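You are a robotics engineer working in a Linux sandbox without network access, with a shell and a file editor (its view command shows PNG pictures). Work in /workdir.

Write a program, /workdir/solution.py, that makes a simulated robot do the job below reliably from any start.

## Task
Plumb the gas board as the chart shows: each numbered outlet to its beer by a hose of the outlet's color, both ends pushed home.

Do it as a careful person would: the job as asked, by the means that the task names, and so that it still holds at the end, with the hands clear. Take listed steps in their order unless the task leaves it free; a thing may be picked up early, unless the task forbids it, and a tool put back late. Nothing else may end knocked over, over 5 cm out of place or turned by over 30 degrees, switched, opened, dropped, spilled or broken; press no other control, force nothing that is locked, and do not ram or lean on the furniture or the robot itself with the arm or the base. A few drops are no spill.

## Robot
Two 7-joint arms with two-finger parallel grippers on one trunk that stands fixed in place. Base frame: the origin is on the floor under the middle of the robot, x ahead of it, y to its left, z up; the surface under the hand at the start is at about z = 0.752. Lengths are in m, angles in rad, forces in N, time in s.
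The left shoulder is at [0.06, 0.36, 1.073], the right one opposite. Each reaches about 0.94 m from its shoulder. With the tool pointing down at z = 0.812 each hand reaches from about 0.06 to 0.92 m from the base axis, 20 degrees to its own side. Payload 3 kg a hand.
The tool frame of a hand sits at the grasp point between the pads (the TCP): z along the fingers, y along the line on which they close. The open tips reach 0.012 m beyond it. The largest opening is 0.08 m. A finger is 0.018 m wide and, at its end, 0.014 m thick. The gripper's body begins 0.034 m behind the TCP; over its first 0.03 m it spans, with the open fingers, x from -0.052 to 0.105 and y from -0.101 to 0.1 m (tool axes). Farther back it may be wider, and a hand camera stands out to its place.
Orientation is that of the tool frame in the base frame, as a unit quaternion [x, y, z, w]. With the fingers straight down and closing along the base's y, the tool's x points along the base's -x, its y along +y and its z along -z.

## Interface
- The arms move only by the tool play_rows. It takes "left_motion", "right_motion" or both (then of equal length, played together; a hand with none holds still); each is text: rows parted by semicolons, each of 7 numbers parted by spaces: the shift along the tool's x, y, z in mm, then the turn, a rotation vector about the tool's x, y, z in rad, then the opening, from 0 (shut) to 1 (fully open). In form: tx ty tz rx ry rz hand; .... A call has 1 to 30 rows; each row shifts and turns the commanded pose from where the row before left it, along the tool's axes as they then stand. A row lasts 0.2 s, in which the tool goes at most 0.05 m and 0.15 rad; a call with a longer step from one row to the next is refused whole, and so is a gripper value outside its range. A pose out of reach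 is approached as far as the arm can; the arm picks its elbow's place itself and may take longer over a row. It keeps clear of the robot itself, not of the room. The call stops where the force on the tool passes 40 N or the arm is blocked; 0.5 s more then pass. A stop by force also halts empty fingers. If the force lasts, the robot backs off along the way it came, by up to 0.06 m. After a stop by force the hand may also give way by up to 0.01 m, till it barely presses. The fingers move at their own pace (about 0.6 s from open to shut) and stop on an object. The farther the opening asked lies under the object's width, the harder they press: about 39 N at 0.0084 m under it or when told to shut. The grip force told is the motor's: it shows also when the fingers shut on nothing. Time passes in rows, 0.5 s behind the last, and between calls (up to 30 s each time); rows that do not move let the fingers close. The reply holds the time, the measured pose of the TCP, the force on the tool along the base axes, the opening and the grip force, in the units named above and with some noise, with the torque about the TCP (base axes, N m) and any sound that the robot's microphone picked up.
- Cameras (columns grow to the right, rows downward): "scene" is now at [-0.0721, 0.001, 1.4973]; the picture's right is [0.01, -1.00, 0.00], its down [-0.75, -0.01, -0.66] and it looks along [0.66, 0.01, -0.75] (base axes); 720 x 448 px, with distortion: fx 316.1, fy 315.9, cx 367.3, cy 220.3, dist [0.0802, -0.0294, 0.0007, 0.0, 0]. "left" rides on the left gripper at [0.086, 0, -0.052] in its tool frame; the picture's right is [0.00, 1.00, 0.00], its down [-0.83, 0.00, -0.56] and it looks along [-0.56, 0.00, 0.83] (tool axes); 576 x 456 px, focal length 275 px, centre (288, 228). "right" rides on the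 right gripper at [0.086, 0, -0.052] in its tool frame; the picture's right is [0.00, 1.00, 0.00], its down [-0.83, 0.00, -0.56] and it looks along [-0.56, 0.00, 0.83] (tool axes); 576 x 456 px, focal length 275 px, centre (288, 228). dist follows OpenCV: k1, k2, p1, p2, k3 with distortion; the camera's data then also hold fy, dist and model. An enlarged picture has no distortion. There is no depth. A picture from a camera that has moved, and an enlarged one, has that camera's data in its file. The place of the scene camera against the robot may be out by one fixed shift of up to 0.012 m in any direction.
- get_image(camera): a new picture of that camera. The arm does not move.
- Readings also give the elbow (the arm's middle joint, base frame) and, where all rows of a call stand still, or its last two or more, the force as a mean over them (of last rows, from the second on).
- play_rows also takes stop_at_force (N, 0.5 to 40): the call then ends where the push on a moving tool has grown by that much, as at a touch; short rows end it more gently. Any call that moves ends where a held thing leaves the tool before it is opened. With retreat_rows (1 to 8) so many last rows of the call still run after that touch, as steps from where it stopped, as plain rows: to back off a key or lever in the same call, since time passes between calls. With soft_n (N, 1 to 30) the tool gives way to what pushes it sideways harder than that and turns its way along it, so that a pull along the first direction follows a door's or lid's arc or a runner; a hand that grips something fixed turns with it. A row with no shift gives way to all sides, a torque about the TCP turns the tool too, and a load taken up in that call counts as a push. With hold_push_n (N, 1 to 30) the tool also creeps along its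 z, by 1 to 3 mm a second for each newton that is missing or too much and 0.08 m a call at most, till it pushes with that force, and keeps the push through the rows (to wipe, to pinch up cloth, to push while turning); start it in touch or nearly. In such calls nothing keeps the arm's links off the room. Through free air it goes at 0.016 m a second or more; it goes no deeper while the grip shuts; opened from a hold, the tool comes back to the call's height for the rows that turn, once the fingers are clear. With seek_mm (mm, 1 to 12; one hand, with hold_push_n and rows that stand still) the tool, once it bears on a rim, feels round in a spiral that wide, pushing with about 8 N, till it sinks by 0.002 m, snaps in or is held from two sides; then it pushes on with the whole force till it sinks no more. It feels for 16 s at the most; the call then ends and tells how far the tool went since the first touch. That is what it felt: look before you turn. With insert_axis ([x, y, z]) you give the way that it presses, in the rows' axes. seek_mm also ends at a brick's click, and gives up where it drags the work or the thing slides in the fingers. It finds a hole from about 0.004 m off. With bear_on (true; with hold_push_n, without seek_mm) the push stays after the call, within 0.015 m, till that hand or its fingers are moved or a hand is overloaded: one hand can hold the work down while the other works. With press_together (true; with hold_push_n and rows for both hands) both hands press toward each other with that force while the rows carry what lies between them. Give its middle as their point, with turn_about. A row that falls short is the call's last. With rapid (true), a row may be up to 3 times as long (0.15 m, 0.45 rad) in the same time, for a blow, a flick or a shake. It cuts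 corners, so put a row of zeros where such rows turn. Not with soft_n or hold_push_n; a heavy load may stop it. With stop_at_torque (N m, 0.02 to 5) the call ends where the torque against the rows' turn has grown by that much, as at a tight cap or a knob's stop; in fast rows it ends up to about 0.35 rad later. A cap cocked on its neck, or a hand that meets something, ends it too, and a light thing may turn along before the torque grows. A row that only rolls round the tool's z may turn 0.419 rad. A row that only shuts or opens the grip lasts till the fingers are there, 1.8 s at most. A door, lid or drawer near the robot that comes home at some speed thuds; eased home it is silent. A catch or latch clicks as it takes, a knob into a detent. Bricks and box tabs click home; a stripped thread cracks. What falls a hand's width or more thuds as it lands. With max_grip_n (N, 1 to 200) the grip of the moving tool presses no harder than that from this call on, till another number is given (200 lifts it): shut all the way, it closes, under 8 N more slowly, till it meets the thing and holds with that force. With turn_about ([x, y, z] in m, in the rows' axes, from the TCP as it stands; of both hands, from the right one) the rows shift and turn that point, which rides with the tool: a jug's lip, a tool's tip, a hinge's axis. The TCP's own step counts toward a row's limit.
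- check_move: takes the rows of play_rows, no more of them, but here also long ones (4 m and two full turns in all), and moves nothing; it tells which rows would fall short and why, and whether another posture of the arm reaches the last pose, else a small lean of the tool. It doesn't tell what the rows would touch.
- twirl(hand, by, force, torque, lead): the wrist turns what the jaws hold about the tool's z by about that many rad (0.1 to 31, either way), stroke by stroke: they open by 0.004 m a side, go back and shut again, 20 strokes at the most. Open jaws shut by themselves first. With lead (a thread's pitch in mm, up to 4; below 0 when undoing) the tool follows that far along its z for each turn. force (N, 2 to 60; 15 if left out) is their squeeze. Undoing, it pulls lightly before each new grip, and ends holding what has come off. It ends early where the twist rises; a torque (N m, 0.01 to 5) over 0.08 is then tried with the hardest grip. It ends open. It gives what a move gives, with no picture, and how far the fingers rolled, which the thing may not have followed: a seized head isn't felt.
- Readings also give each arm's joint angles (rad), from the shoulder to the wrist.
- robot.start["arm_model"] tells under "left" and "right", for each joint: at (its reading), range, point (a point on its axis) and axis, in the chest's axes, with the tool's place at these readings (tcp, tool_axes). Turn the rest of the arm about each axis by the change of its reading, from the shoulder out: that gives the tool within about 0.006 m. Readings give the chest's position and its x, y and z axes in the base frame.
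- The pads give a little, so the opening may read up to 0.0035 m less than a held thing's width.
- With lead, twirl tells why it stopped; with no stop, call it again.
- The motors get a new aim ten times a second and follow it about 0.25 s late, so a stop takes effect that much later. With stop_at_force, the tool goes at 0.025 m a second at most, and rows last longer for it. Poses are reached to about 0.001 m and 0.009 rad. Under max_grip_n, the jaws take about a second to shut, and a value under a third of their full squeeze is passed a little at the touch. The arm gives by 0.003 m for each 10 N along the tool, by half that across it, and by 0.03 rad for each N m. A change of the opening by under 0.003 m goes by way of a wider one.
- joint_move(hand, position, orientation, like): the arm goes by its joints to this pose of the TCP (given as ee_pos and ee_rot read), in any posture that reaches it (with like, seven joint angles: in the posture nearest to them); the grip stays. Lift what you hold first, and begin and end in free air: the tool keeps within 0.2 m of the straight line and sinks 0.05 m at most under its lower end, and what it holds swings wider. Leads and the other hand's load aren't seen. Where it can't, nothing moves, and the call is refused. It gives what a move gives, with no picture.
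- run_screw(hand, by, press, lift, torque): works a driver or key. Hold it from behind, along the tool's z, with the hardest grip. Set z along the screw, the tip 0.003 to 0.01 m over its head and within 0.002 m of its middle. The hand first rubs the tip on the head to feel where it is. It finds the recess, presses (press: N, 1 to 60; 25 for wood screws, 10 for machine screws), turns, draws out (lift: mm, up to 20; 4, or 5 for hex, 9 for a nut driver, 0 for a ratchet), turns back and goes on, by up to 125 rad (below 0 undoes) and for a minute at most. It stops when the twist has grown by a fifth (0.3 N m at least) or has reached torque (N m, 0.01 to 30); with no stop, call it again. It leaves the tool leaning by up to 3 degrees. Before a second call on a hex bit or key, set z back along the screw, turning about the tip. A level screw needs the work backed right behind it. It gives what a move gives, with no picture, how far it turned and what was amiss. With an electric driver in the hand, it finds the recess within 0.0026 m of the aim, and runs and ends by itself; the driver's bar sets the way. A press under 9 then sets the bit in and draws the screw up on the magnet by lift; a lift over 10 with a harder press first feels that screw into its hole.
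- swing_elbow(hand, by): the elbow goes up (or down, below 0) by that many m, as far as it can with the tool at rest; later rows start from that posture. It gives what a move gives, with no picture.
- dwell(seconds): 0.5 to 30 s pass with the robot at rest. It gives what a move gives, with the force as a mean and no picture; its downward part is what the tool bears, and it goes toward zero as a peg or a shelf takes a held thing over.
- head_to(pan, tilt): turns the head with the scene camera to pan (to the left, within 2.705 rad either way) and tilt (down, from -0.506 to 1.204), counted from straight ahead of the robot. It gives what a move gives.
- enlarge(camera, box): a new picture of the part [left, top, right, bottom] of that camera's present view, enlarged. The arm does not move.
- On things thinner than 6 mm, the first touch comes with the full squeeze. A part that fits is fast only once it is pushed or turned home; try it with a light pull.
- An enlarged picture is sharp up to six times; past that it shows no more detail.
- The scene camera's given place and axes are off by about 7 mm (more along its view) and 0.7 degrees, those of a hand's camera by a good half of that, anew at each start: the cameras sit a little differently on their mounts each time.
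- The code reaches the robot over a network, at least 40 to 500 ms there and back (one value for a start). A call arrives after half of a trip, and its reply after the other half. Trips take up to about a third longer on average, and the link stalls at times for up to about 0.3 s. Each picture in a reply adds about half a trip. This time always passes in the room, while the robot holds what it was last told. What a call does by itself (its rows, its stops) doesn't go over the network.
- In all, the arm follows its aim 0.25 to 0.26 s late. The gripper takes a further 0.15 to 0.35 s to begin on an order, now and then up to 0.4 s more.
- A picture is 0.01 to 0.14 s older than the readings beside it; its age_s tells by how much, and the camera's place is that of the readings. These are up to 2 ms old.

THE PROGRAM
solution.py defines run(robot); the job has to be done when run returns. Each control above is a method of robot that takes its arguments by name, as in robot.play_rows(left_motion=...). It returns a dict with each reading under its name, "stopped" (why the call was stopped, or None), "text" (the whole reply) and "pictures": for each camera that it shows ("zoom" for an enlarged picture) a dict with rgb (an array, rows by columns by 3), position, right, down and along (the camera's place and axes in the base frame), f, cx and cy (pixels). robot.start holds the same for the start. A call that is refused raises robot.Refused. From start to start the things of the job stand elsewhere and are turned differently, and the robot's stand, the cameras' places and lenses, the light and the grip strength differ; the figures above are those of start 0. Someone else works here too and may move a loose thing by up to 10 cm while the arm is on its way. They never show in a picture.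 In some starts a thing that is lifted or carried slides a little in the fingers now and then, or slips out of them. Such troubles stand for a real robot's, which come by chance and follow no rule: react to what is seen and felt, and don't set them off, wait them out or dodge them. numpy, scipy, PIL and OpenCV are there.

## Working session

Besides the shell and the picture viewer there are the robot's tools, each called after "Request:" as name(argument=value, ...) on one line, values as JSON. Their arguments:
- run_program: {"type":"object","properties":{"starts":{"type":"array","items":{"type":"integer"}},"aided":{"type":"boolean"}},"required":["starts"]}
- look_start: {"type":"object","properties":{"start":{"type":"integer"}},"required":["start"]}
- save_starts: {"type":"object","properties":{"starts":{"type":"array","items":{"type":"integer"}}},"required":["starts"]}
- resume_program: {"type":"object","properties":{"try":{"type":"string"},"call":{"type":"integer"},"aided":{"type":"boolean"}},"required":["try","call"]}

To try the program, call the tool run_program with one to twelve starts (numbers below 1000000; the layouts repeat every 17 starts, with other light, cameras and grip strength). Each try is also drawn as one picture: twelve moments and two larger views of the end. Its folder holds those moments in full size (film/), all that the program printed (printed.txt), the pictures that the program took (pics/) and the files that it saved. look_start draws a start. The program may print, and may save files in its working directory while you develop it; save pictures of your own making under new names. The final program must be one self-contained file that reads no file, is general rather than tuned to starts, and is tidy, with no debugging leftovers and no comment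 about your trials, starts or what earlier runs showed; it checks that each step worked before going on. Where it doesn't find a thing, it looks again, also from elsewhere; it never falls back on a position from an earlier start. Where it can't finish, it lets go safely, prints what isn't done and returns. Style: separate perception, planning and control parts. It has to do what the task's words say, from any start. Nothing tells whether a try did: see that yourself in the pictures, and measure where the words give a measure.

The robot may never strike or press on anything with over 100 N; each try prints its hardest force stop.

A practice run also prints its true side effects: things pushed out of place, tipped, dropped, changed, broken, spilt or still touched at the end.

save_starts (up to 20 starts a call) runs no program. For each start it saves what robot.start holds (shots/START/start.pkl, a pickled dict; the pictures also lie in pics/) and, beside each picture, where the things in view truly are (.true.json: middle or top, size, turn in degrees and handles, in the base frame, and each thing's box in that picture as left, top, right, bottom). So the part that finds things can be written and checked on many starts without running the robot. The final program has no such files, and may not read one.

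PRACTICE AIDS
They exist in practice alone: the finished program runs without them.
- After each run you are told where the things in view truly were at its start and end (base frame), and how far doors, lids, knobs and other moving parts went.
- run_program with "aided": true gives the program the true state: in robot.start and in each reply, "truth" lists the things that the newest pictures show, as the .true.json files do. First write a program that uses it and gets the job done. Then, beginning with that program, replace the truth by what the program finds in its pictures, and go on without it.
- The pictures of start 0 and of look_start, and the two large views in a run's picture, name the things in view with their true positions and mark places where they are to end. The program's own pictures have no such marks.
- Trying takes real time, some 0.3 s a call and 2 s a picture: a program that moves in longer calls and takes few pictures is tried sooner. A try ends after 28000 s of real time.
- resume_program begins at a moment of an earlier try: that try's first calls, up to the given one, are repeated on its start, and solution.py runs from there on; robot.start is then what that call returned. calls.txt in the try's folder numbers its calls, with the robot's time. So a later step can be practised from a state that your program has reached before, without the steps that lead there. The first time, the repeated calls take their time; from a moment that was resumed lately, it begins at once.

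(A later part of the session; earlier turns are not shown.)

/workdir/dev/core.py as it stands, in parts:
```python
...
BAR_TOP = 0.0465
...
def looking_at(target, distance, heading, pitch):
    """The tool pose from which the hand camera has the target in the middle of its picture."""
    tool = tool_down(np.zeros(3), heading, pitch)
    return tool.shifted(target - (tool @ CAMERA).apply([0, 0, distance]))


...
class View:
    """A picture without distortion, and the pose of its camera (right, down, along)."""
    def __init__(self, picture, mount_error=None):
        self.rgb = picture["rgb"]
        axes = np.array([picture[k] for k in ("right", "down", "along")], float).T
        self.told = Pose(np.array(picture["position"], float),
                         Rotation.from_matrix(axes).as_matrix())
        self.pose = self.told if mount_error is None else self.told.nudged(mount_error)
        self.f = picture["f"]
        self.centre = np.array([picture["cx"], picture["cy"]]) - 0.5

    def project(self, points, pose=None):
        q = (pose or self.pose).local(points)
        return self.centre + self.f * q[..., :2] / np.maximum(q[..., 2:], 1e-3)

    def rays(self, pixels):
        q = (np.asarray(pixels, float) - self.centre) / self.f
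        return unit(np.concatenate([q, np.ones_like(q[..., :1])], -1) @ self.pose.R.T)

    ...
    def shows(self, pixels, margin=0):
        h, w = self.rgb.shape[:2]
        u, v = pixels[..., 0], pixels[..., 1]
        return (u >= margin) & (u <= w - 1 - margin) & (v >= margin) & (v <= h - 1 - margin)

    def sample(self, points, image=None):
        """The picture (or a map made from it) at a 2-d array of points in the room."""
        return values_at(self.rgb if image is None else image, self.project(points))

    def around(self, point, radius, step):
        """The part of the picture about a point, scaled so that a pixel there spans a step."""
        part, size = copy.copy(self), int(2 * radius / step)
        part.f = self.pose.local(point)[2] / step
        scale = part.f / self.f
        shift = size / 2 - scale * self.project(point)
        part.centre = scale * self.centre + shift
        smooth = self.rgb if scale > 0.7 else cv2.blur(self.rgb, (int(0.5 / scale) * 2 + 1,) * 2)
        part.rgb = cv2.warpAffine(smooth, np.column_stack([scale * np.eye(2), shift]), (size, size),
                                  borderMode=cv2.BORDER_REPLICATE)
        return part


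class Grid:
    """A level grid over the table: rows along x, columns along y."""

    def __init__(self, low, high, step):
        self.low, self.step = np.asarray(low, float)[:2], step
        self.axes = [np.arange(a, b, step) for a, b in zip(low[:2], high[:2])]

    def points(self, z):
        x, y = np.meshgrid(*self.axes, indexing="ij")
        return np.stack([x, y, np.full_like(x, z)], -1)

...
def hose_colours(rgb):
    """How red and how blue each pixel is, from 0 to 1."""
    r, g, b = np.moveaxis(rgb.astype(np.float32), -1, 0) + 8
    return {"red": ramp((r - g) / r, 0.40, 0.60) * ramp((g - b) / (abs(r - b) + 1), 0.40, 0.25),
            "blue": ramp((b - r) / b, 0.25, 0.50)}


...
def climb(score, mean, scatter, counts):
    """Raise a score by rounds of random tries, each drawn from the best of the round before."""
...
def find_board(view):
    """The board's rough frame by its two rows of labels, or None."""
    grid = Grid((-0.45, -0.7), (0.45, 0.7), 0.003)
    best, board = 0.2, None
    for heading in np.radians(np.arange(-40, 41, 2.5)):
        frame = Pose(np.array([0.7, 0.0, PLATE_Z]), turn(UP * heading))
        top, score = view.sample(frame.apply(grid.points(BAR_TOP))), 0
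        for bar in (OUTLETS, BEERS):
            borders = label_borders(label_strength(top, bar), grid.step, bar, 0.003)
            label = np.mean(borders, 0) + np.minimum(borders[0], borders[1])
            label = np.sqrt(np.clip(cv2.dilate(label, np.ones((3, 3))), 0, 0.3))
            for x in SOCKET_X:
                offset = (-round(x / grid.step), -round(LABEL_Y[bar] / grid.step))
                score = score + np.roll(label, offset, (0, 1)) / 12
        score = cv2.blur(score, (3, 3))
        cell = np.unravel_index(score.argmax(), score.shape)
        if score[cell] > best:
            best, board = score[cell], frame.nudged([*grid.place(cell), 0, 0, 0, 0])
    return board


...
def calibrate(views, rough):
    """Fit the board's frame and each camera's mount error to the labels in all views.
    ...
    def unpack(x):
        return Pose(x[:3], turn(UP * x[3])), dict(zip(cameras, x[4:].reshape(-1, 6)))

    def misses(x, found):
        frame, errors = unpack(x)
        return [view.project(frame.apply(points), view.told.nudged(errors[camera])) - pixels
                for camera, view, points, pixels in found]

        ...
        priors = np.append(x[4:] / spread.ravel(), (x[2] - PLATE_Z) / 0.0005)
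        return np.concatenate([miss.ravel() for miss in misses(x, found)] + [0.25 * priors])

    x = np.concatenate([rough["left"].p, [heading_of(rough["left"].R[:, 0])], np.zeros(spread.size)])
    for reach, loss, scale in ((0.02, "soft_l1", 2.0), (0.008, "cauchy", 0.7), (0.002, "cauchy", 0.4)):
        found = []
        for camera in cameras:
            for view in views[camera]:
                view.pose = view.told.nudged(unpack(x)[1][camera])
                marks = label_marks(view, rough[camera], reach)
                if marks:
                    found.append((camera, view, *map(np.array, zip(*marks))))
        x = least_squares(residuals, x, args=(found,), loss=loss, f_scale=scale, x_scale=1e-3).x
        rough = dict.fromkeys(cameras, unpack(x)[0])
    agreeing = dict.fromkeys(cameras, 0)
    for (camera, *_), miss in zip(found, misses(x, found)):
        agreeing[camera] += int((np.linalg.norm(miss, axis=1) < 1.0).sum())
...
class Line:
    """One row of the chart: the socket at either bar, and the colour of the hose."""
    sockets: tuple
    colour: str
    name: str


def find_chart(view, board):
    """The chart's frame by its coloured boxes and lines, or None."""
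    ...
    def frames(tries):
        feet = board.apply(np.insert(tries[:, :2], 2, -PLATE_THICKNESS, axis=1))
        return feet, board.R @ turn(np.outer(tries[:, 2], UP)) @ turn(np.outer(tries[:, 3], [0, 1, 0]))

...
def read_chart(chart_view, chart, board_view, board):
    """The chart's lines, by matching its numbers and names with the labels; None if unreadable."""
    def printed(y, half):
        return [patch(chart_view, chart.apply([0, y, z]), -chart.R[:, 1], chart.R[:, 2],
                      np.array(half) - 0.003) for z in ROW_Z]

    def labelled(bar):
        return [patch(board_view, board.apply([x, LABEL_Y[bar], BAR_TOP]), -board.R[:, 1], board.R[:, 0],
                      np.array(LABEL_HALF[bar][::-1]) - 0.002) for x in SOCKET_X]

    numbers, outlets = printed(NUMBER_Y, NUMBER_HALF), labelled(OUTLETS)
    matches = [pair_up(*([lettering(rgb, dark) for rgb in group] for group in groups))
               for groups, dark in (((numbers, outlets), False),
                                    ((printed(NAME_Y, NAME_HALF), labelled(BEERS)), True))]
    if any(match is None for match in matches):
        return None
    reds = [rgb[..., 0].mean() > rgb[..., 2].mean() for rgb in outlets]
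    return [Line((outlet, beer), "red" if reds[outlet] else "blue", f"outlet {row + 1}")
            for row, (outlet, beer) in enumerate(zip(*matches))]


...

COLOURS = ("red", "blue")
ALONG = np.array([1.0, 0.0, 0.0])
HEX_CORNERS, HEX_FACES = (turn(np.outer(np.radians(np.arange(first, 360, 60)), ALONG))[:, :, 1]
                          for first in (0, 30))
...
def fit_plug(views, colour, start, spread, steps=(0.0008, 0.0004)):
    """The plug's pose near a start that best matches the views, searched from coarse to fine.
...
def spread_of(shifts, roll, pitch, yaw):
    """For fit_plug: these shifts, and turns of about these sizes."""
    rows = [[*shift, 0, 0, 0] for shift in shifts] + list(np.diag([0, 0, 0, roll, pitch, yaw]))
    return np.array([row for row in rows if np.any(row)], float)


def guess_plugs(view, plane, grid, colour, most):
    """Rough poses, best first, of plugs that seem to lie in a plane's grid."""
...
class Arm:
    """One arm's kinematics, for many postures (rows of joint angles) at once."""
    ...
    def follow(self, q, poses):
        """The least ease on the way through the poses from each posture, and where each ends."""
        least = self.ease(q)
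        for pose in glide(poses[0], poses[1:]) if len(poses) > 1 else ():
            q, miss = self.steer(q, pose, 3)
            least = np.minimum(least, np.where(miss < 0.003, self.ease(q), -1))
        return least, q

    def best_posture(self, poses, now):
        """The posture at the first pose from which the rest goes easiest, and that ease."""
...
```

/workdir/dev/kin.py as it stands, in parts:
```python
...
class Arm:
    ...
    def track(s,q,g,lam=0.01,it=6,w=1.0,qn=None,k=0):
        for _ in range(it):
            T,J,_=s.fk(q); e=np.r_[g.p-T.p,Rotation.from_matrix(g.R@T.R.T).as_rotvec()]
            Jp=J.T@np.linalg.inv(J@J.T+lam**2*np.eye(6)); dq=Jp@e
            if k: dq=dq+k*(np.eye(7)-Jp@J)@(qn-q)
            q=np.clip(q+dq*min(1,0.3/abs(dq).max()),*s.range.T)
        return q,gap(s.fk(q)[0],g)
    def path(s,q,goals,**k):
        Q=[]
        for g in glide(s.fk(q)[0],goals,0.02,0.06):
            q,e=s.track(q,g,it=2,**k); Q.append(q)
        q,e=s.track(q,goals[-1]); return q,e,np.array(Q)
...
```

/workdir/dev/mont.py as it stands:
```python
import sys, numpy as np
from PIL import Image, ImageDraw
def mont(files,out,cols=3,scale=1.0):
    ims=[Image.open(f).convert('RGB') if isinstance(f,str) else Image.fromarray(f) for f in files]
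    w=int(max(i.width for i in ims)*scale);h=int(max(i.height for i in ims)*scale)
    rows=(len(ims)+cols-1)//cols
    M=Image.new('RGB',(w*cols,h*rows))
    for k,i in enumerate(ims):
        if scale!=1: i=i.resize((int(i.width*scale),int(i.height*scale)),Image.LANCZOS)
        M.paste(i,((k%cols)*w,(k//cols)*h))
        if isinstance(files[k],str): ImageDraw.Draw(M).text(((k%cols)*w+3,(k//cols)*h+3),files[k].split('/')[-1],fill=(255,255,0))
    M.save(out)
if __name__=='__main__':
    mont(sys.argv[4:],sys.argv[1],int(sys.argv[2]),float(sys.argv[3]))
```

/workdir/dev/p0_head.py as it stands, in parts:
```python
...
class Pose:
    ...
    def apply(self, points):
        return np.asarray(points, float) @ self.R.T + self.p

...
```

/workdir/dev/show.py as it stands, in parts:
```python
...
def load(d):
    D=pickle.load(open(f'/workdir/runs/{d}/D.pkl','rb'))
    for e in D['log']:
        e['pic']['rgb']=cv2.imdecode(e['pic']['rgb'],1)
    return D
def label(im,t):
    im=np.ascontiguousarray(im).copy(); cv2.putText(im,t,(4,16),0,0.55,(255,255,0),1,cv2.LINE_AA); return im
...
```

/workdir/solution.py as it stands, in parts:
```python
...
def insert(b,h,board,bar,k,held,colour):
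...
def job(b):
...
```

```bash
cd /workdir; for s in 2 9 11; do echo "-- $s"; grep -E "hover|push tip|seek tip|again tip|pull tip|home err" runs/009_start$s/printed.txt | sed -E 's/was \[[^]]*\] [-0-9.]+//; s/op 0\.0[0-9]+//; s/ +/ /g' | tr '\n' '|' | sed 's/| inhand/\n/g' | cut -c1-330; done; grep -h "stop" runs/009_start*/printed.txt | grep -v "as much as" | cut -c1-150 | grep -v truth
```

```text
-- 2
 inhand hover 0.92 [-0.1 0.5 6.4] pitch 7.2 err [0.6 1.4 0.2] tilt 91/91| push tip [16.6 -0. 0.1] F [ 4.2 -12.9 -4.2] snap | again tip [16.8 -0. 0.1] F [ 0.7 -2.2 -1. ] | pull tip [16.7 0.1 0.3] F [-2.13 4.91 0.74] | home err [ 0.1 0.3 -0.4] tilt 90/90
 hover 0.80 [ 1.2 -0.5 0.6] pitch 4.7 err [-0.6 2.3 -0.9] tilt 89/91| push tip [13.3 0.5 -0.1] F [ 1.9 0.1 -0.4] snap | again tip [13.3 0.5 -0.2] F [ 1.4 2.3 -0.3] | pull tip [13.2 0.5 -0.3] F [-1.98 -6.15 3.8 ] | home err [-0.4 -0.5 -0.4] tilt 90/90
 hover 0.75 [-2.4 0.6 8. ] pitch 14.3 err [ 43.6 30.2 168.8] tilt 87/90| push tip [14.3 0.6 -0.4] F [ 2.9 1.2 -0.9] snap | again tip [14.3 0.5 -0.4] F [ 3.2 2.3 -1.7] | pull tip [14.2 0.6 -0.3] F [-4.92 -5.08 3.95] | home err [43.6 -0.6 -0.4] tilt 90/91
 hover 0.36 [5.3 0. 0.8] pitch -18.0 err [-140.2 -17.3 129.2] tilt 60/90| push tip [ -2. -23. 86.2] F [-0.7 0.3 -0.4] op 0.0| seek tip [ 71.3 -17.2 54.7] F [-0.06 -0.02 0.08] op 0.0| again tip [ 83.1 -17.3 54.7] F [-0.9 -0.4 -0.7] op 0.0| pull tip [ 81. -17.1 54.8] F [ 0.32 -0.14 0.19] op 0.0| home err [ -35.9 -132.3 33.6] tilt 
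 hover 0.63 [-3.8 0.5 11.2] pitch 15.6 err [ 0.5 -1.4 -3. ] tilt 90/93| push tip [-0.7 0.7 -0.5] F [-0.6 -0.2 -1.5] | seek tip [13.5 0. -3.1] F [-0.21 -8.03 -2.22] snap | again tip [13.5 0.1 -3.1] F [ 0.4 -2.2 -1.6] | pull tip [13.4 0.1 -3.1] F [-1.05 8.59 2.57] | home err [ 0.1 0.8 -0.4] tilt 90/90
 hover 0.91 [ 1.9 0.7 -1.3] pitch 0.6 err [-1.3 0.6 0. ] tilt 92/92| push tip [14.8 0.4 0.1] F [-1.5 18.3 0.9] snap | again tip [14.9 0.7 0.3] F [-0.2 3.6 0.3] | pull tip [14.9 0.5 0.3] F [-1.66 -8.98 0.91] | home err [-0.4 -0.3 -0.4] tilt 90/90
 hover 0.71 [-2.1 0.5 7. ] pitch 10.4 err [-0.6 1.3 -0.7] tilt 90/93| push tip [13.6 0.7 -0.7] F [ 1.6 0.1 -0.1] snap | again tip [13.7 0.6 -0.7] F [ 4.9 1.9 -1.6] | pull tip [13.6 0.6 -0.8] F [-4.09 -4.36 1.36] | home err [-0.4 -0.7 -0.4] tilt 90/90
 hover 0.31 [3.7 0.9 0.4] pitch 4.8 err [-102.4 -10. 162.6] tilt 31/90| push tip [ -5.8 34.8 120. ] F [-0.4 -0.7 -0.2] op 0.0| seek tip [47. 52.6 62.1] F [ 0.06 -0.09 -0.07] op 0.0| again tip [59.4 51.4 60.8] F [0.1 0. 0.6] op 0.0| pull tip [55.8 51.6 62.3] F [ 0.18 -0.03 0.02] op 0.0| home err [-43.9 0.4 -0.4] tilt 90/90
 hover 0.86 [0. 0.6 7.1] pitch 8.7 err [ 0.7 -0.1 -0.7] tilt 90/92| push tip [15.2 0.1 -0.5] F [-0.3 -1.6 -0.3] snap | again tip [15.3 0.2 -0.3] F [-0.2 -2.8 -0.5] | pull tip [15.1 0.2 -0.3] F [-1.87 8.07 1.93] | home err [ 0.1 0.6 -0.4] tilt 90/90
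 hover 0.85 [1.1 0.8 0.8] pitch 2.9 err [-0.8 1.7 -1.2] tilt 90/91| push tip [13.6 0.4 -0.1] F [ 0.7 2.7 -0.2] snap | again tip [13.7 0.4 -0. ] F [-0.6 -0.8 0.3] | pull tip [13.6 0.5 -0.1] F [-2.19 -7.24 1.19] | home err [-0.4 -0.4 -0.4] tilt 90/89
 hover 0.85 [-0.1 0.5 7.4] pitch 8.9 err [-0.4 1. -0.7] tilt 91/93| push tip [14.5 0.3 0.2] F [-0.4 2.9 -1.4] snap | again tip [14.7 0.3 -0. ] F [-0.4 3. -0.5] | pull tip [14.7 0.3 -0.1] F [ 6.18 -3.86 -2.7 ] | home err [-0.4 -0.2 -0.4] tilt 90/90
 hover 0.93 [-0. 0.5 0.7] pitch 2.3 err [ 0.7 -0.2 -1.4] tilt 89/92| push tip [14.1 0.4 0. ] F [-1.4 6.5 -0.1] snap | again tip [14.5 0. -0. ] F [ 1.2 -1.6 -2.8] | pull tip [14.4 -0. 0. ] F [-2.14 6.59 3.67] | home err [ 0.1 0.5 -1.4] tilt 90/88|
-- 9
 inhand hover 1.01 [0.1 0.2 6.8] pitch 7.6 err [ 0.4 -0.4 -0.5] tilt 90/91| push tip [16.1 0.2 -0.6] F [ 6.2 -14.1 -5.1] snap | again tip [16.5 -0.2 -0.4] F [ 5.1 -2.1 -1.7] | pull tip [16.4 -0.1 -0.4] F [-8.29 6.37 2.62] | home err [ 0.4 -0.9 -0.3] tilt 90/90
 hover 0.86 [-1.2 -0.1 2.5] pitch 4.2 err [ 0.1 1.7 -2.2] tilt 90/91| push tip [ 8.8 -0. -0.3] F [ 3.4 -0.8 -3.7] | again tip [12.2 0.2 -0.7] F [ 7.7 15.9 -5.1] snap | pull tip [11.9 0.4 -0.7] F [-7.65 -4.82 4.67] | home err [-0.2 -1.7 -1.3] tilt 90/88
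 hover 0.90 [0.5 0.5 7.6] pitch 13.6 err [45.4 25. 25.2] tilt 89/89| push tip [13.4 0.3 -0.9] F [ 4.5 16.6 -4. ] snap | again tip [13.9 0.4 -0.8] F [ 3.2 1.5 -0.7] | pull tip [13.7 0.2 -0.8] F [-4.35 -5.19 3.58] | home err [43.8 -1.8 -0.3] tilt 90/90
 hover 0.97 [1. 0.3 1.1] pitch 3.3 err [-173.8 -26.7 23.5] tilt 90/90| push tip [14.9 0.7 0.1] F [ 0.8 -1.4 0.6] snap | again tip [14.9 0.6 -0. ] F [ 0.6 -2.8 0.7] | pull tip [14.9 0.6 0.1] F [-2.96 8.5 0.25] | home err [-175.6 -0.4 -0.3] tilt 90/90
 hover 1.03 [-1.3 0.2 7.3] pitch 8.3 err [ 0.1 -1.8 -1.9] tilt 89/91| push tip [14.1 0.4 -1.1] F [-0.4 -0.8 -2.2] snap | again tip [14.2 0.3 -1. ] F [ 1.6 -2.2 -4.3] | pull tip [14.1 0.3 -1. ] F [-1.94 7.36 2.48] | home err [ 0.4 -0.3 -0.3] tilt 90/90
 hover 0.85 [0.8 0.4 0.7] pitch 5.4 err [-0.5 1.8 -1.2] tilt 89/92| push tip [13.3 0.4 0.9] F [ 0.2 1.2 -0.7] snap | again tip [13.3 0.3 0.9] F [-0.7 1.6 0.2] | pull tip [13.2 0.4 1. ] F [-2.15 -7.3 4.28] | home err [-0.2 -1.4 -1.3] tilt 90/88
 hover 0.87 [-1.6 0.1 7.2] pitch 16.6 err [-0.2 0.8 -1.8] tilt 89/92| push tip [12.9 0.1 -1.1] F [ 1.8 0.8 -2.4] snap | again tip [12.9 0.1 -1. ] F [ 0.6 1.8 -1.1] | pull tip [12.8 0. -1. ] F [-1.91 -7.44 2.89] | home err [-0.2 -1.9 -0.3] tilt 90/90
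 hover 0.90 [-0.2 0.1 2.1] pitch 2.8 err [ 0.4 -1.1 -1.3] tilt 90/91| push tip [14.2 0.4 -1.5] F [ 2.2 -2.1 -0.2] snap | again tip [14.1 0.4 -1.4] F [ 2.8 -3.7 -0.8] | pull tip [14.1 0.4 -1.5] F [-5.24 6.19 0.42] | home err [ 0.4 -0.8 -0.3] tilt 90/90
 hover 0.95 [-2.9 0.1 9.8] pitch 13.4 err [ 0.6 -2.8 -2.3] tilt 91/94| push tip [13.5 0.3 -2.2] F [ 0.4 -1.7 1.4] snap | again tip [13.6 0.3 -2.3] F [ 0.5 -3.5 -2.4] | pull tip [13.6 0.3 -2.2] F [-3.41 6.12 2.55] | home err [ 0.4 -0.5 -0.3] tilt 90/90
 hover 0.63 [3.1 0.1 1.2] pitch 8.2 err [-0.1 -0.7 -0.7] tilt 86/87| push tip [14.6 0. -0.5] F [1.9 3.9 0.7] snap | again tip [14.6 0. -0.6] F [-0.2 1.4 1.1] | pull tip [14.5 0. -0.4] F [-1.08 -7.49 -0.06] | home err [-0.2 -1.5 -0.3] tilt 90/90
 hover 0.83 [-0.6 0.4 8.4] pitch 13.9 err [-0.5 1.4 -2.1] tilt 92/93| push tip [13.2 0.2 -1. ] F [ 0.3 2.1 -0.3] snap | again tip [13.2 0.2 -0.9] F [0.8 0.6 0.2] | pull tip [13.2 0.2 -1. ] F [ 0.22 -8.78 -1.47] | home err [-0.2 -1.3 -1.3] tilt 90/88
 hover 0.98 [0.4 0.2 0.5] pitch 5.1 err [ 0.4 -2. -0.9] tilt 88/90| push tip [14.3 0.3 -1. ] F [ 1.6 -2.7 -0.1] snap | again tip [14.4 0.3 -0.9] F [ 1.3 -1.2 0.7] | pull tip [14.3 0.3 -0.9] F [-2.16 8.24 -0.1 ] | home err [ 0.4 -0.7 -0.3] tilt 90/89|
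-- 11
 inhand hover 0.94 [1.9 0.6 8.3] pitch 12.6 err [ 1.1 0.7 -0.3] tilt 90/91| push tip [16.6 0.2 -0.5] F [ 2.3 -15.9 -4.4] snap | again tip [16.5 0.1 -0.4] F [ 0. -3.8 -0.9] | pull tip [16.5 0.2 -0.4] F [ 0.06 4.61 -0.86] | home err [ 0.3 -0.4 -0.6] tilt 90/91
 hover 0.31 [ 4.7 0.1 -1.4] pitch -17.4 err [ -4. -190. 45.4] tilt 90/90| push tip [18.8 -1. -0.9] F [ 4.1 15.9 -1.2] op 0.0| again tip [20.3 -0.7 -0.9] F [-0.4 0.7 0.8] | pull tip [15.9 -0.1 -0.6] F [-0.02 0.25 0.01] | home err [ -9.4 195.9 33.4] tilt 90/90
 hover 0.75 [-0.3 1.3 8.4] pitch 16.6 err [ 42.1 -184.8 43.4] tilt 86/90| push tip [-1.2 0.1 -0.3] F [ 0.1 0.7 -0.8] | seek tip [13.2 0.6 -2.4] F [ 1.04 7.89 -2.28] snap | again tip [13.3 0.6 -2.4] F [ 0.6 3.4 -1. ] | pull tip [13.3 0.7 -2.4] F [ 0.26 -5.09 2.42] | home err [ 34.6 195.8 33.4] tilt 90/90
 hover 0.90 [-0.5 0.6 2.3] pitch 4.9 err [-89.6 -9. 44.3] tilt 90/90| push tip [13.9 0.5 -0.5] F [-1.5 7.9 -1.5] snap | again tip [14.4 0.5 -0.5] F [ 1.1 -1.8 -4.6] | pull tip [14.3 0.5 -0.5] F [-1.44 6.49 1.41] | home err [-89.7 18.2 21.4] tilt 90/90
 hover 0.97 [1.1 0.6 7.9] pitch 8.1 err [ 0.3 -0. -1.6] tilt 90/92| push tip [14.5 0.2 -0.4] F [ 3.2 -1.9 -5.1] snap | again tip [14.7 0.2 -0.4] F [ 1. -2.1 -3.6] | pull tip [14.6 0.2 -0.4] F [-3.3 9.54 4.42] | home err [ 0.3 0.3 -0.6] tilt 90/90
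 hover 0.30 [ 5.5 -0.2 -2. ] pitch -17.4 err [ 42.5 -207.9 22.1] tilt 85/90| push tip [20.7 0.3 0.8] F [ 2.1 7.6 -1.9] | again tip [20.7 0.2 0.7] F [ 0.7 3.7 -0.8] | pull tip [15.3 1.2 0.8] F [ 0.04 0.14 -0.14] | home err [-29.4 192.2 33.4] tilt 90/90
 hover 0.80 [1.1 0.9 9.2] pitch 16.8 err [-0.6 0.8 -2.4] tilt 86/91| push tip [-0.1 -0.9 -1. ] F [ 1.7 3. -2.7] | seek tip [13.6 0.4 -2.5] F [ 2.52 8.2 -2.21] snap | again tip [13.7 0.5 -2.3] F [ 1.2 2.3 -0.9] | pull tip [13.6 0.5 -2.4] F [-3.1 -7.48 4.1 ] | home err [-0.4 -1.4 -0.6] tilt 90/90
 hover 0.83 [-0. 0.9 2.4] pitch 4.7 err [ 1.1 -1.6 -2.4] tilt 90/92| push tip [ 1.3 -0.3 0. ] F [-0.5 -0.7 0. ] | seek tip [14.2 0.1 -1.4] F [ 0.52 -8. -0.19] snap | again tip [14.1 0.1 -1.3] F [ 0.6 -3.3 -0.4] | pull tip [14.1 0.2 -1.4] F [-2.27 7.1 1.77] | home err [ 0.3 -0.2 -1.6] tilt 90/88
 hover 0.95 [0.4 0.3 8.6] pitch 10.3 err [ 0.9 -0.5 -1.1] tilt 89/91| push tip [15.2 0.1 -0.2] F [ -0.9 -16.8 -3. ] snap | again tip [17.3 0.1 0.5] F [-0.3 -1.5 -0.6] | pull tip [17.3 0.1 0.6] F [ 2.62 6.23 -1.63] | home err [ 0.3 0. -0.6] tilt 90/89
 hover 0.43 [0.1 0.4 0.1] pitch -11.0 err [-133.9 26.8 25.2] tilt 84/90| push tip [15.5 0.1 -0.4] F [ 0.2 2. -1. ] | again tip [15.4 -0.1 -0.7] F [ 1.3 3.6 -0.2] | pull tip [11.7 0.9 -0.5] F [-0.27 -0.24 -0.06] | home err [-132.4 -1. -0.6] tilt 90/90
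 hover 0.83 [0.6 1. 9.2] pitch 15.0 err [-0.7 0.2 -1.1] tilt 89/93| push tip [ 1. 0.2 -0.6] F [ 0.4 1.7 -3. ] | seek tip [14.1 0.5 -1.3] F [ 0.23 7.95 -2.51] snap | again tip [14.1 0.6 -1.2] F [ 1. 1.4 -0.5] | pull tip [14. 0.6 -1.2] F [-2.23 -9.08 2.5 ] | home err [-0.4 -0.7 -0.6] tilt 90/89
 hover 0.95 [1.4 0.9 1.4] pitch 2.4 err [ 1.2 -1. -1.6] tilt 90/91| push tip [15.3 0.4 -1.2] F [ 3.2 -18. 0.7] snap | again tip [18.1 0.2 -0.7] F [ 6.2 -37. -0.4] | pull tip [18.1 0.2 -0.6] F [-10.44 2.08 5.22] | home err [ 0.3 -0.1 -0.6] tilt 90/90|
{'stopped': None, 'text': 'left hand would fall short: row 2 (row 2: the arm is stretched; short by 0.337 m and 0.663 rad; no clear posture reaches th
   !! stop stopped in row 1 (right hand): the force on the tool passed its limit at 43 N (the readings are from after the
   !! stop stopped in row 2 (right hand): it sank and bears again, or is held from two sides; the commanded pose is now t
   !! stop stopped in row 2 (right hand): it sank and bears again, or is held from two sides; the commanded pose is now t
   !! stop stopped in row 2 (left hand): it sank and bears again, or is held from two sides; the commanded pose is now th
   !! stop stopped in row 2 (right hand): it sank and bears again, or is held from two sides; the commanded pose is now t
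{'stopped': None, 'text': 'left hand would fall short: row 2 (row 2: the arm is stretched; short by 0.336 m and 0.663 rad; no clear posture reaches th
   !! stop stopped in row 2 (left hand): it sank and bears again, or is held from two sides; the commanded pose is now th
   !! stop stopped in row 1 (right hand): the force on the tool passed its limit at 43 N (the readings are from after the
{'stopped': None, 'text': 'left hand would fall short: row 2 (row 2: the arm is stretched; short by 0.335 m and 0.663 rad; no clear posture reaches th
   !! stop stopped in row 1 (left hand): the force on the tool passed its limit at 40 N (the readings are from after the 
```

```bash
cd /workdir; cat > tmp/h.py <<'E'
import sys,time; sys.path.insert(0,'/workdir/dev')
from show import *
ims=[]
D=load('009_start9'); L=D['log']; board=D['board']
for i,z in ((2,BAR_TOP),(5,BAR_TOP),(6,BAR_TOP),(2,0),(9,BAR_TOP),(10,BAR_TOP)):
    e=L[i]; v=View(e['pic'],D['err'][e['camera']])
    g=Grid((-0.17,-0.23),(0.17,0.23),0.00075); im=np.ascontiguousarray(v.sample(board.apply(g.points(z)))[::-1,::-1])
    for t in np.arange(-0.2,0.21,0.05):
        c=int((0.23-t)/0.00075); im[:,c:c+1][::3]=(0,255,0)
        r=int((0.17-t)/0.00075)
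        if 0<=r<len(im): im[r:r+1][:,::3]=(0,255,0)
    ims.append(im)
mont(ims,'tmp/m.png',3,1)
E
python3 tmp/h.py
```

```text
(no output)
```

View /workdir/tmp/m.png

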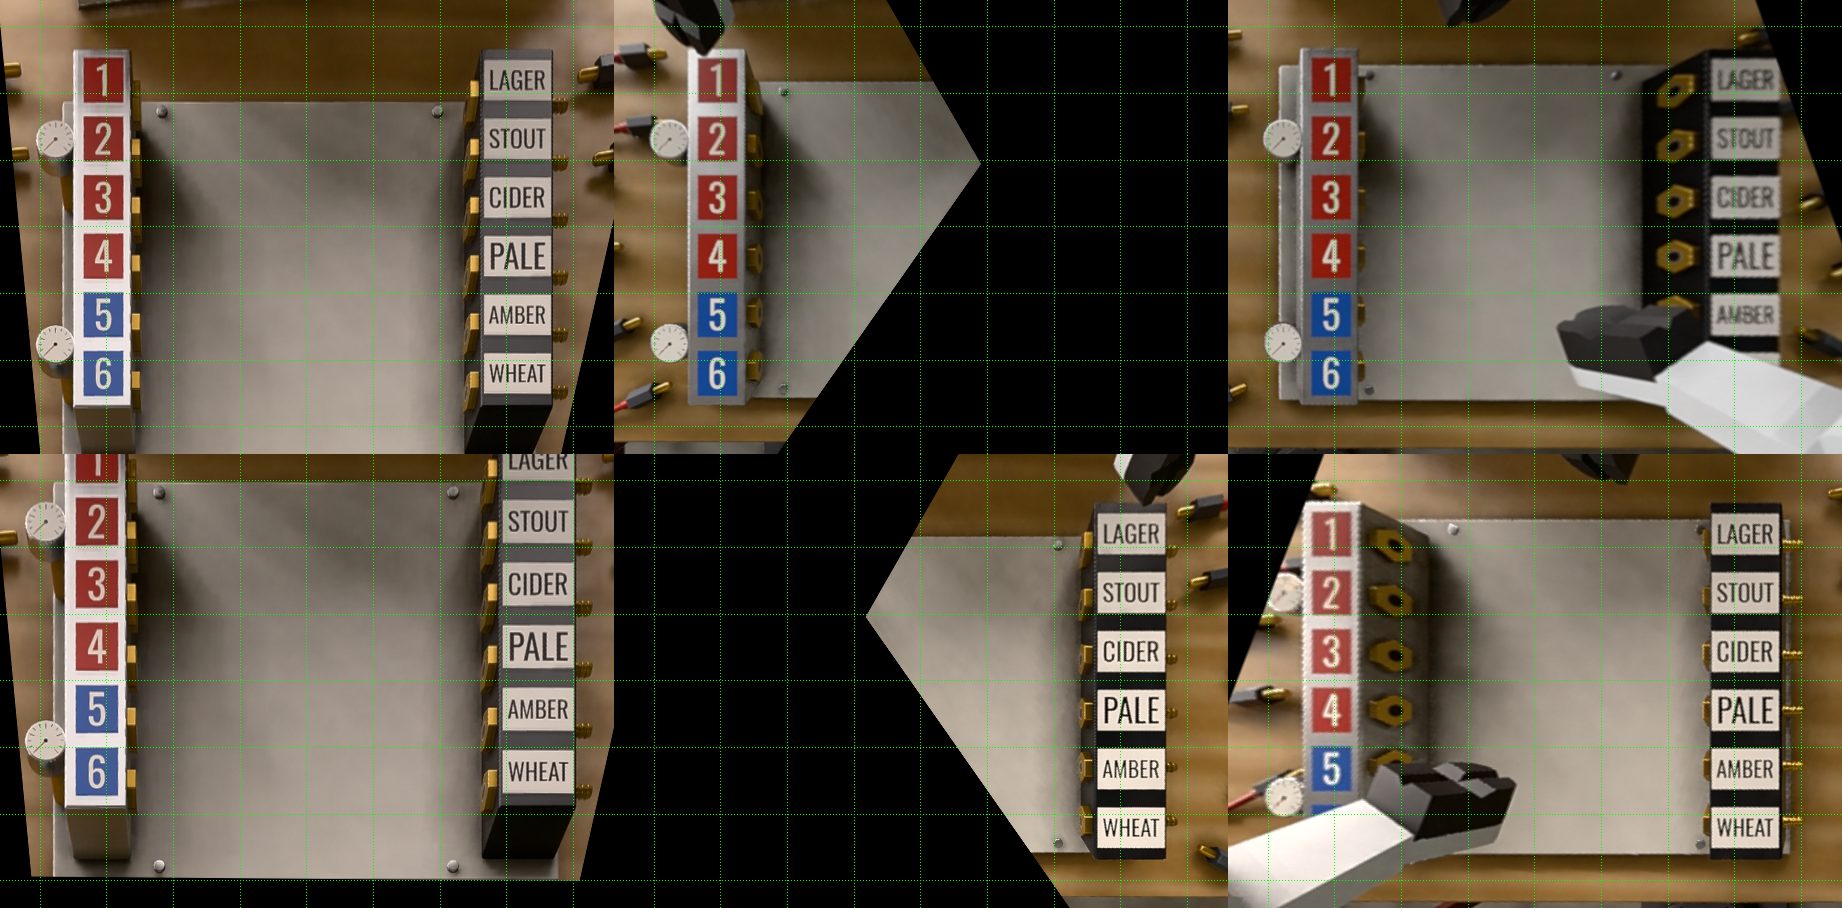

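```bash
cd /workdir; cat > dev/p0_head.py <<'E'
"""Plumb the gas board: join each numbered outlet to its beer with a hose of the outlet's colour.

One hand lifts a hose by a plug, the other takes the plug that hangs down, and each pushes its
plug home in the bar on its own side. The parts: geometry, the measures of the things,
perception, planning, control, and the job itself. Lengths are in m, angles in rad, forces in N,
all in the base frame unless said otherwise.
"""
import copy
import itertools
from dataclasses import dataclass, field

import cv2
import numpy as np
from scipy import ndimage
from scipy.optimize import least_squares, linear_sum_assignment
from scipy.spatial import cKDTree
from scipy.spatial.transform import Rotation

HANDS = ("left", "right")
ALONG, ACROSS, UP = np.eye(3)


class Setback(Exception):
    """A step didn't work."""


# ----------------------------------------------------------------------------------------------
# Geometry
# ----------------------------------------------------------------------------------------------

def unit(v):
    v = np.asarray(v, float)
    return v / np.maximum(np.linalg.norm(v, axis=-1, keepdims=True), 1e-12)


def turn(rotvec):
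    return Rotation.from_rotvec(rotvec).as_matrix()


def heading_of(v):
    return float(np.arctan2(v[1], v[0]))


@dataclass
class Pose:
    """A frame: origin p, axes in the columns of R."""
    p: np.ndarray
    R: np.ndarray

    def __matmul__(self, other):
        return Pose(self.p + self.R @ other.p, self.R @ other.R)

    def inverse(self):
        return Pose(-self.R.T @ self.p, self.R.T)

    def apply(self, points):
        return np.asarray(points, float) @ self.R.T + self.p

    def local(self, points):
        return (np.asarray(points, float) - self.p) @ self.R

    def shifted(self, by):
        return Pose(self.p + by, self.R)

    def nudged(self, shift=(0, 0, 0), rotvec=(0, 0, 0)):
        """This frame, shifted and turned along its own axes."""
        return self @ Pose(np.asarray(shift, float), turn(rotvec))


def frame_along(position, x, z):
    """The frame with this x axis, and its z axis as near to the given one as that allows."""
    z = unit(z - x * (z @ x))
    return Pose(position, np.column_stack([x, np.cross(z, x), z]))


def tool_down(position, heading, pitch=0.0, roll=0.0):
    """Fingers down, the camera looking along the heading; pitch turns its view downward."""
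    R = turn(UP * heading) @ np.diag([-1.0, 1.0, -1.0]) @ turn(ALONG * roll) @ turn(ACROSS * pitch)
    return Pose(np.asarray(position, float), R)


def turn_between(a, b):
    return Rotation.from_matrix(a.R.T @ b.R).as_rotvec()


def gap(a, b):
    """How far two poses are apart: shift and turn."""
    return np.linalg.norm(a.p - b.p), np.linalg.norm(turn_between(a, b))


def glide(tracks, stride=0.045, swing=0.14):
    """Row poses along tracks of equally many poses: straight legs, in step, easing in and out."""
    gaps = np.array([[gap(a, b) for a, b in zip(track, track[1:])] for track in tracks])
    lengths = np.maximum((gaps / [stride, swing]).max((0, 2)), 1e-6)
    ends = np.cumsum([0.0, *lengths])
    count = int(np.ceil(ends[-1])) + (2 if ends[-1] > 1 else 0)
    speeds = np.minimum(2, np.minimum(np.arange(1, count + 1), np.arange(count, 0, -1)))
    paths = [[] for _ in tracks]
    for s in np.cumsum(speeds) / speeds.sum() * ends[-1]:
        k = min(int(np.searchsorted(ends, s, "right")), len(lengths)) - 1
        t = (s - ends[k]) / lengths[k]
        for path, (a, b) in zip(paths, (track[k:k + 2] for track in tracks)):
            path.append(Pose(a.p + t * (b.p - a.p), a.R @ turn(t * turn_between(a, b))))
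    return paths


def corners(*spans):
    return np.array(list(itertools.product(*spans)), float)
E
cat > dev/p1_dims.py <<'E'


# ----------------------------------------------------------------------------------------------
# Measures of the things
# ----------------------------------------------------------------------------------------------

# The board's frame lies on its plate, midway between the sockets: x along the bars, y toward the
# numbered one. Whatever differs between the bars is listed for OUTLETS, then for BEERS; the left
# hand serves the first and the right hand the second.
OUTLETS, BEERS = 0, 1
SIDE = (1.0, -1.0)
PLATE_Z = 0.752                      # about; where the search for the board begins
PLATE_THICKNESS = 0.012
BAR_TOP = 0.0465
SOCKET_X = 0.044 * (2.5 - np.arange(6))
SOCKET_Y, SOCKET_Z = 0.125, 0.030    # the mouths
SOCKET_DEPTH = 0.015
LABEL_Y = (0.1525, -0.158)
LABEL_HALF = ((0.017, 0.015), (0.0155, 0.025))
BOARD_PARTS = {"plate": ((-0.148, 0.148), (-0.2, 0.19), (-PLATE_THICKNESS, 0)),
               "outlet bar": ((-0.134, 0.134), (0.125, 0.175), (0, BAR_TOP)),
               "far gauge": ((0.051, 0.081), (0.175, 0.204), (0, BAR_TOP)),
               "near gauge": ((-0.103, -0.073), (0.175, 0.204), (0, BAR_TOP)),
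               "beer bar": ((-0.134, 0.134), (-0.185, -0.125), (0, BAR_TOP)),
               "barbs": ((-0.115, 0.115), (-0.204, -0.185), (0, 0.035))}

# The chart's frame lies in the middle of its foot: y to the left, z up along its face.
CHART_PANEL = ((0, 0.01), (-0.21, 0.21), (0, 0.30))
CHART_LEAN = np.radians(30)
ROW_Z = 0.231 - 0.04 * np.arange(6)
NUMBER_Y, NUMBER_HALF = 0.171, (0.023, 0.0165)
NAME_Y, NAME_HALF = -0.1055, (0.0885, 0.0165)
LINE_DROP = 0.0075                   # of the line from number to name, under the row's middle

# A plug's frame lies in the middle of its hexagonal body, x toward the tip, corners along y.
COLOURS = ("red", "blue")
BODY_HALF, BODY_RADIUS, BODY_FLAT = 0.012, 0.009, 0.0078
TIP_X, STEM_RADIUS = 0.027, 0.004
BOOT_RADIUS, TUBE_RADIUS = 0.0044, 0.003

# The hand, in the tool frame.
FINGER_HALF_WIDTH, FINGER_THICKNESS, FINGER_TIP = 0.009, 0.014, 0.012
PALM = ((-0.052, 0.105), (-0.101, 0.101), (-0.2, -0.034))
CAMERA = Pose(np.array([0.086, 0.0, -0.052]),
              np.array([[0.0, -0.827, -0.562], [1.0, 0.0, 0.0], [0.0, -0.562, 0.827]]))
E
python3 - <<'E'
p='/workdir/dev/p2_view.py'; s=open(p).read()
s=s.replace("self.told.nudged(mount_error)","self.told.nudged(*mount_error)")
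s=s.replace("frame.nudged([*grid.place(cell), 0, 0, 0, 0])","frame.nudged([*grid.place(cell), 0])")
s=s.replace("x[4:].reshape(-1, 6)","x[4:].reshape(-1, 2, 3)")
s=s.replace("view.told.nudged(errors[camera])","view.told.nudged(*errors[camera])").replace("view.told.nudged(unpack(x)[1][camera])","view.told.nudged(*unpack(x)[1][camera])")
a=s.index("    def rays("); b=s.index("    def sample(")
s=s[:a]+s[b:]
s=s.replace('''        return part


class Grid''','''        return part

    def without(self, *things):
        """This view, with the things (each given by its corners) painted white."""
        rest = copy.copy(self)
        rest.rgb = np.array(self.rgb, order="C")
        for points in things:
            hull = cv2.convexHull(self.project(points).round().astype(np.int32))
            cv2.fillConvexPoly(rest.rgb, hull, (255, 255, 255))
        return rest


class Grid''')
open(p,'w').write(s)
p='/workdir/dev/p4_plug.py'; s=open(p).read()
s=s.replace('''COLOURS = ("red", "blue")
ALONG = np.array([1.0, 0.0, 0.0])
''','')
open(p,'w').write(s)
p='/workdir/dev/p5_arm.py'; s=open(p).read()
s=s.replace("for pose in glide(poses[0], poses[1:]) if len(poses) > 1 else ():","for pose in glide([poses])[0]:")
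open(p,'w').write(s)
p='/workdir/dev/p3_chart.py'; s=open(p).read()
s=s.replace('''    sockets: tuple
    colour: str
    name: str
''','''    number: int
    sockets: tuple
    colour: str
    seated: set = field(default_factory=set)     # the bars at which its plug is home
''').replace('''Line((outlet, beer), "red" if reds[outlet] else "blue", f"outlet {row + 1}")''','''Line(row + 1, (outlet, beer), "red" if reds[outlet] else "blue")''').replace("turn(np.outer(tries[:, 3], [0, 1, 0]))","turn(np.outer(tries[:, 3], ACROSS))")
open(p,'w').write(s)
E
cat > dev/p4_q_hose.py <<'E'


# ----------------------------------------------------------------------------------------------
# Perception: hoses that lie, hang, are held or are plugged in
# ----------------------------------------------------------------------------------------------

PLUG_SEEN = 0.68                     # the least score of a plug in plain view


@dataclass
class Spot:
    """A place where a lying hose may be taken; the pose's x runs along it."""
    pose: Pose
    colour: str
    on_plug: bool
    uncovered: bool                  # the hose shows unbroken from one plug to the other
    from_end: float = 0.0


def straight_stretches(points):
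    """Poses along the thin, straight parts of a level cloud of points."""
    tree, poses = cKDTree(points), []
    for seed in points[::6]:
        near = points[tree.query_ball_point(seed, 0.012)]
        middle = near.mean(0)
        if len(near) > 20 and all(np.linalg.norm(middle - pose.p) > 0.008 for pose in poses):
            spreads, ways = np.linalg.eigh(np.cov(near[:, :2].T))
            if spreads[0] < 0.003 ** 2 and spreads[1] > 0.0055 ** 2:
                poses.append(Pose(middle, turn(UP * heading_of(ways[:, 1]))))
    return poses


def survey(view, floor, low, high):
    """The spots on hoses that lie on a part of a level floor, and points on all that lies there."""
    spots, litter = [], [np.zeros((0, 3))]
    grid = Grid(low, high, 0.0015)
    points = floor.apply(grid.points(TUBE_RADIUS))
    lying = spread_of(np.eye(3)[:2] * 0.003, 0.1, 0, 0.2)
    outline = np.vstack([corners((-0.008, 0, 0.008), (-0.007, 0.007), (0,)),
                         corners((0.018, TIP_X), (0,), (0,))])
    for colour, strength in hose_colours(view.sample(points)).items():
        guesses = guess_plugs(view, floor.shifted(UP * BODY_FLAT), Grid(low, high, 0.002), colour, 10)
        plugs = [fit_plug([view], colour, guess, lying, (0.0007,)) for guess in guesses]
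        plugs = [plug for plug in plugs if plug.score > 0.55]
        litter += [plug.pose.apply(outline) for plug in plugs]
        pieces, count = ndimage.label(strength > 0.4, np.ones((3, 3)))
        for piece in (points[pieces == k + 1] for k in range(count)):
            if len(piece) < 25:
                continue
            litter.append(piece)
            ends = [plug for plug in plugs
                    if np.linalg.norm(piece - plug.pose.apply([-0.02, 0, 0]), axis=1).min() < 0.012]
            spots += [Spot(plug.pose, colour, True, len(ends) == 2)
                      for plug in ends if plug.score > PLUG_SEEN]
            if len(piece) > (100 if ends else 400):
                spots += [Spot(pose, colour, False, len(ends) == 2,
                               min([0.15] + [np.linalg.norm(pose.p - plug.pose.p) for plug in ends]))
                          for pose in straight_stretches(piece)]
    return spots, np.vstack(litter)


def fit_tube(views, colour, start):
    """A stretch of hose near a start as the views show it, or None."""
    depths = [cv2.distanceTransform((hose_colours(view.rgb)[colour] > 0.4).astype(np.uint8), cv2.DIST_L2, 3)
              * view.pose.local(start.p)[2] / (view.f * TUBE_RADIUS) for view in views]
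    x = np.linspace(-0.01, 0.01, 5)

    def score(tries):
        side, up, yaw = tries.T[..., None]
        points = start.apply(np.stack(np.broadcast_arrays(x, side + yaw * x, up), -1))
        inside = [np.minimum(view.sample(points, depth), 1.3).mean(1) for view, depth in zip(views, depths)]
        return np.mean(inside, 0) - (up[:, 0] / 0.03) ** 2

    best = climb(score, np.zeros(3), np.diag([0.004, 0.003, 0.15]), (300,) * 6)[0]
    return start.nudged([0, *best[:2]], UP * best[2]) if score(best[None])[0] > 0.6 else None


def refit_spot(views, spot):
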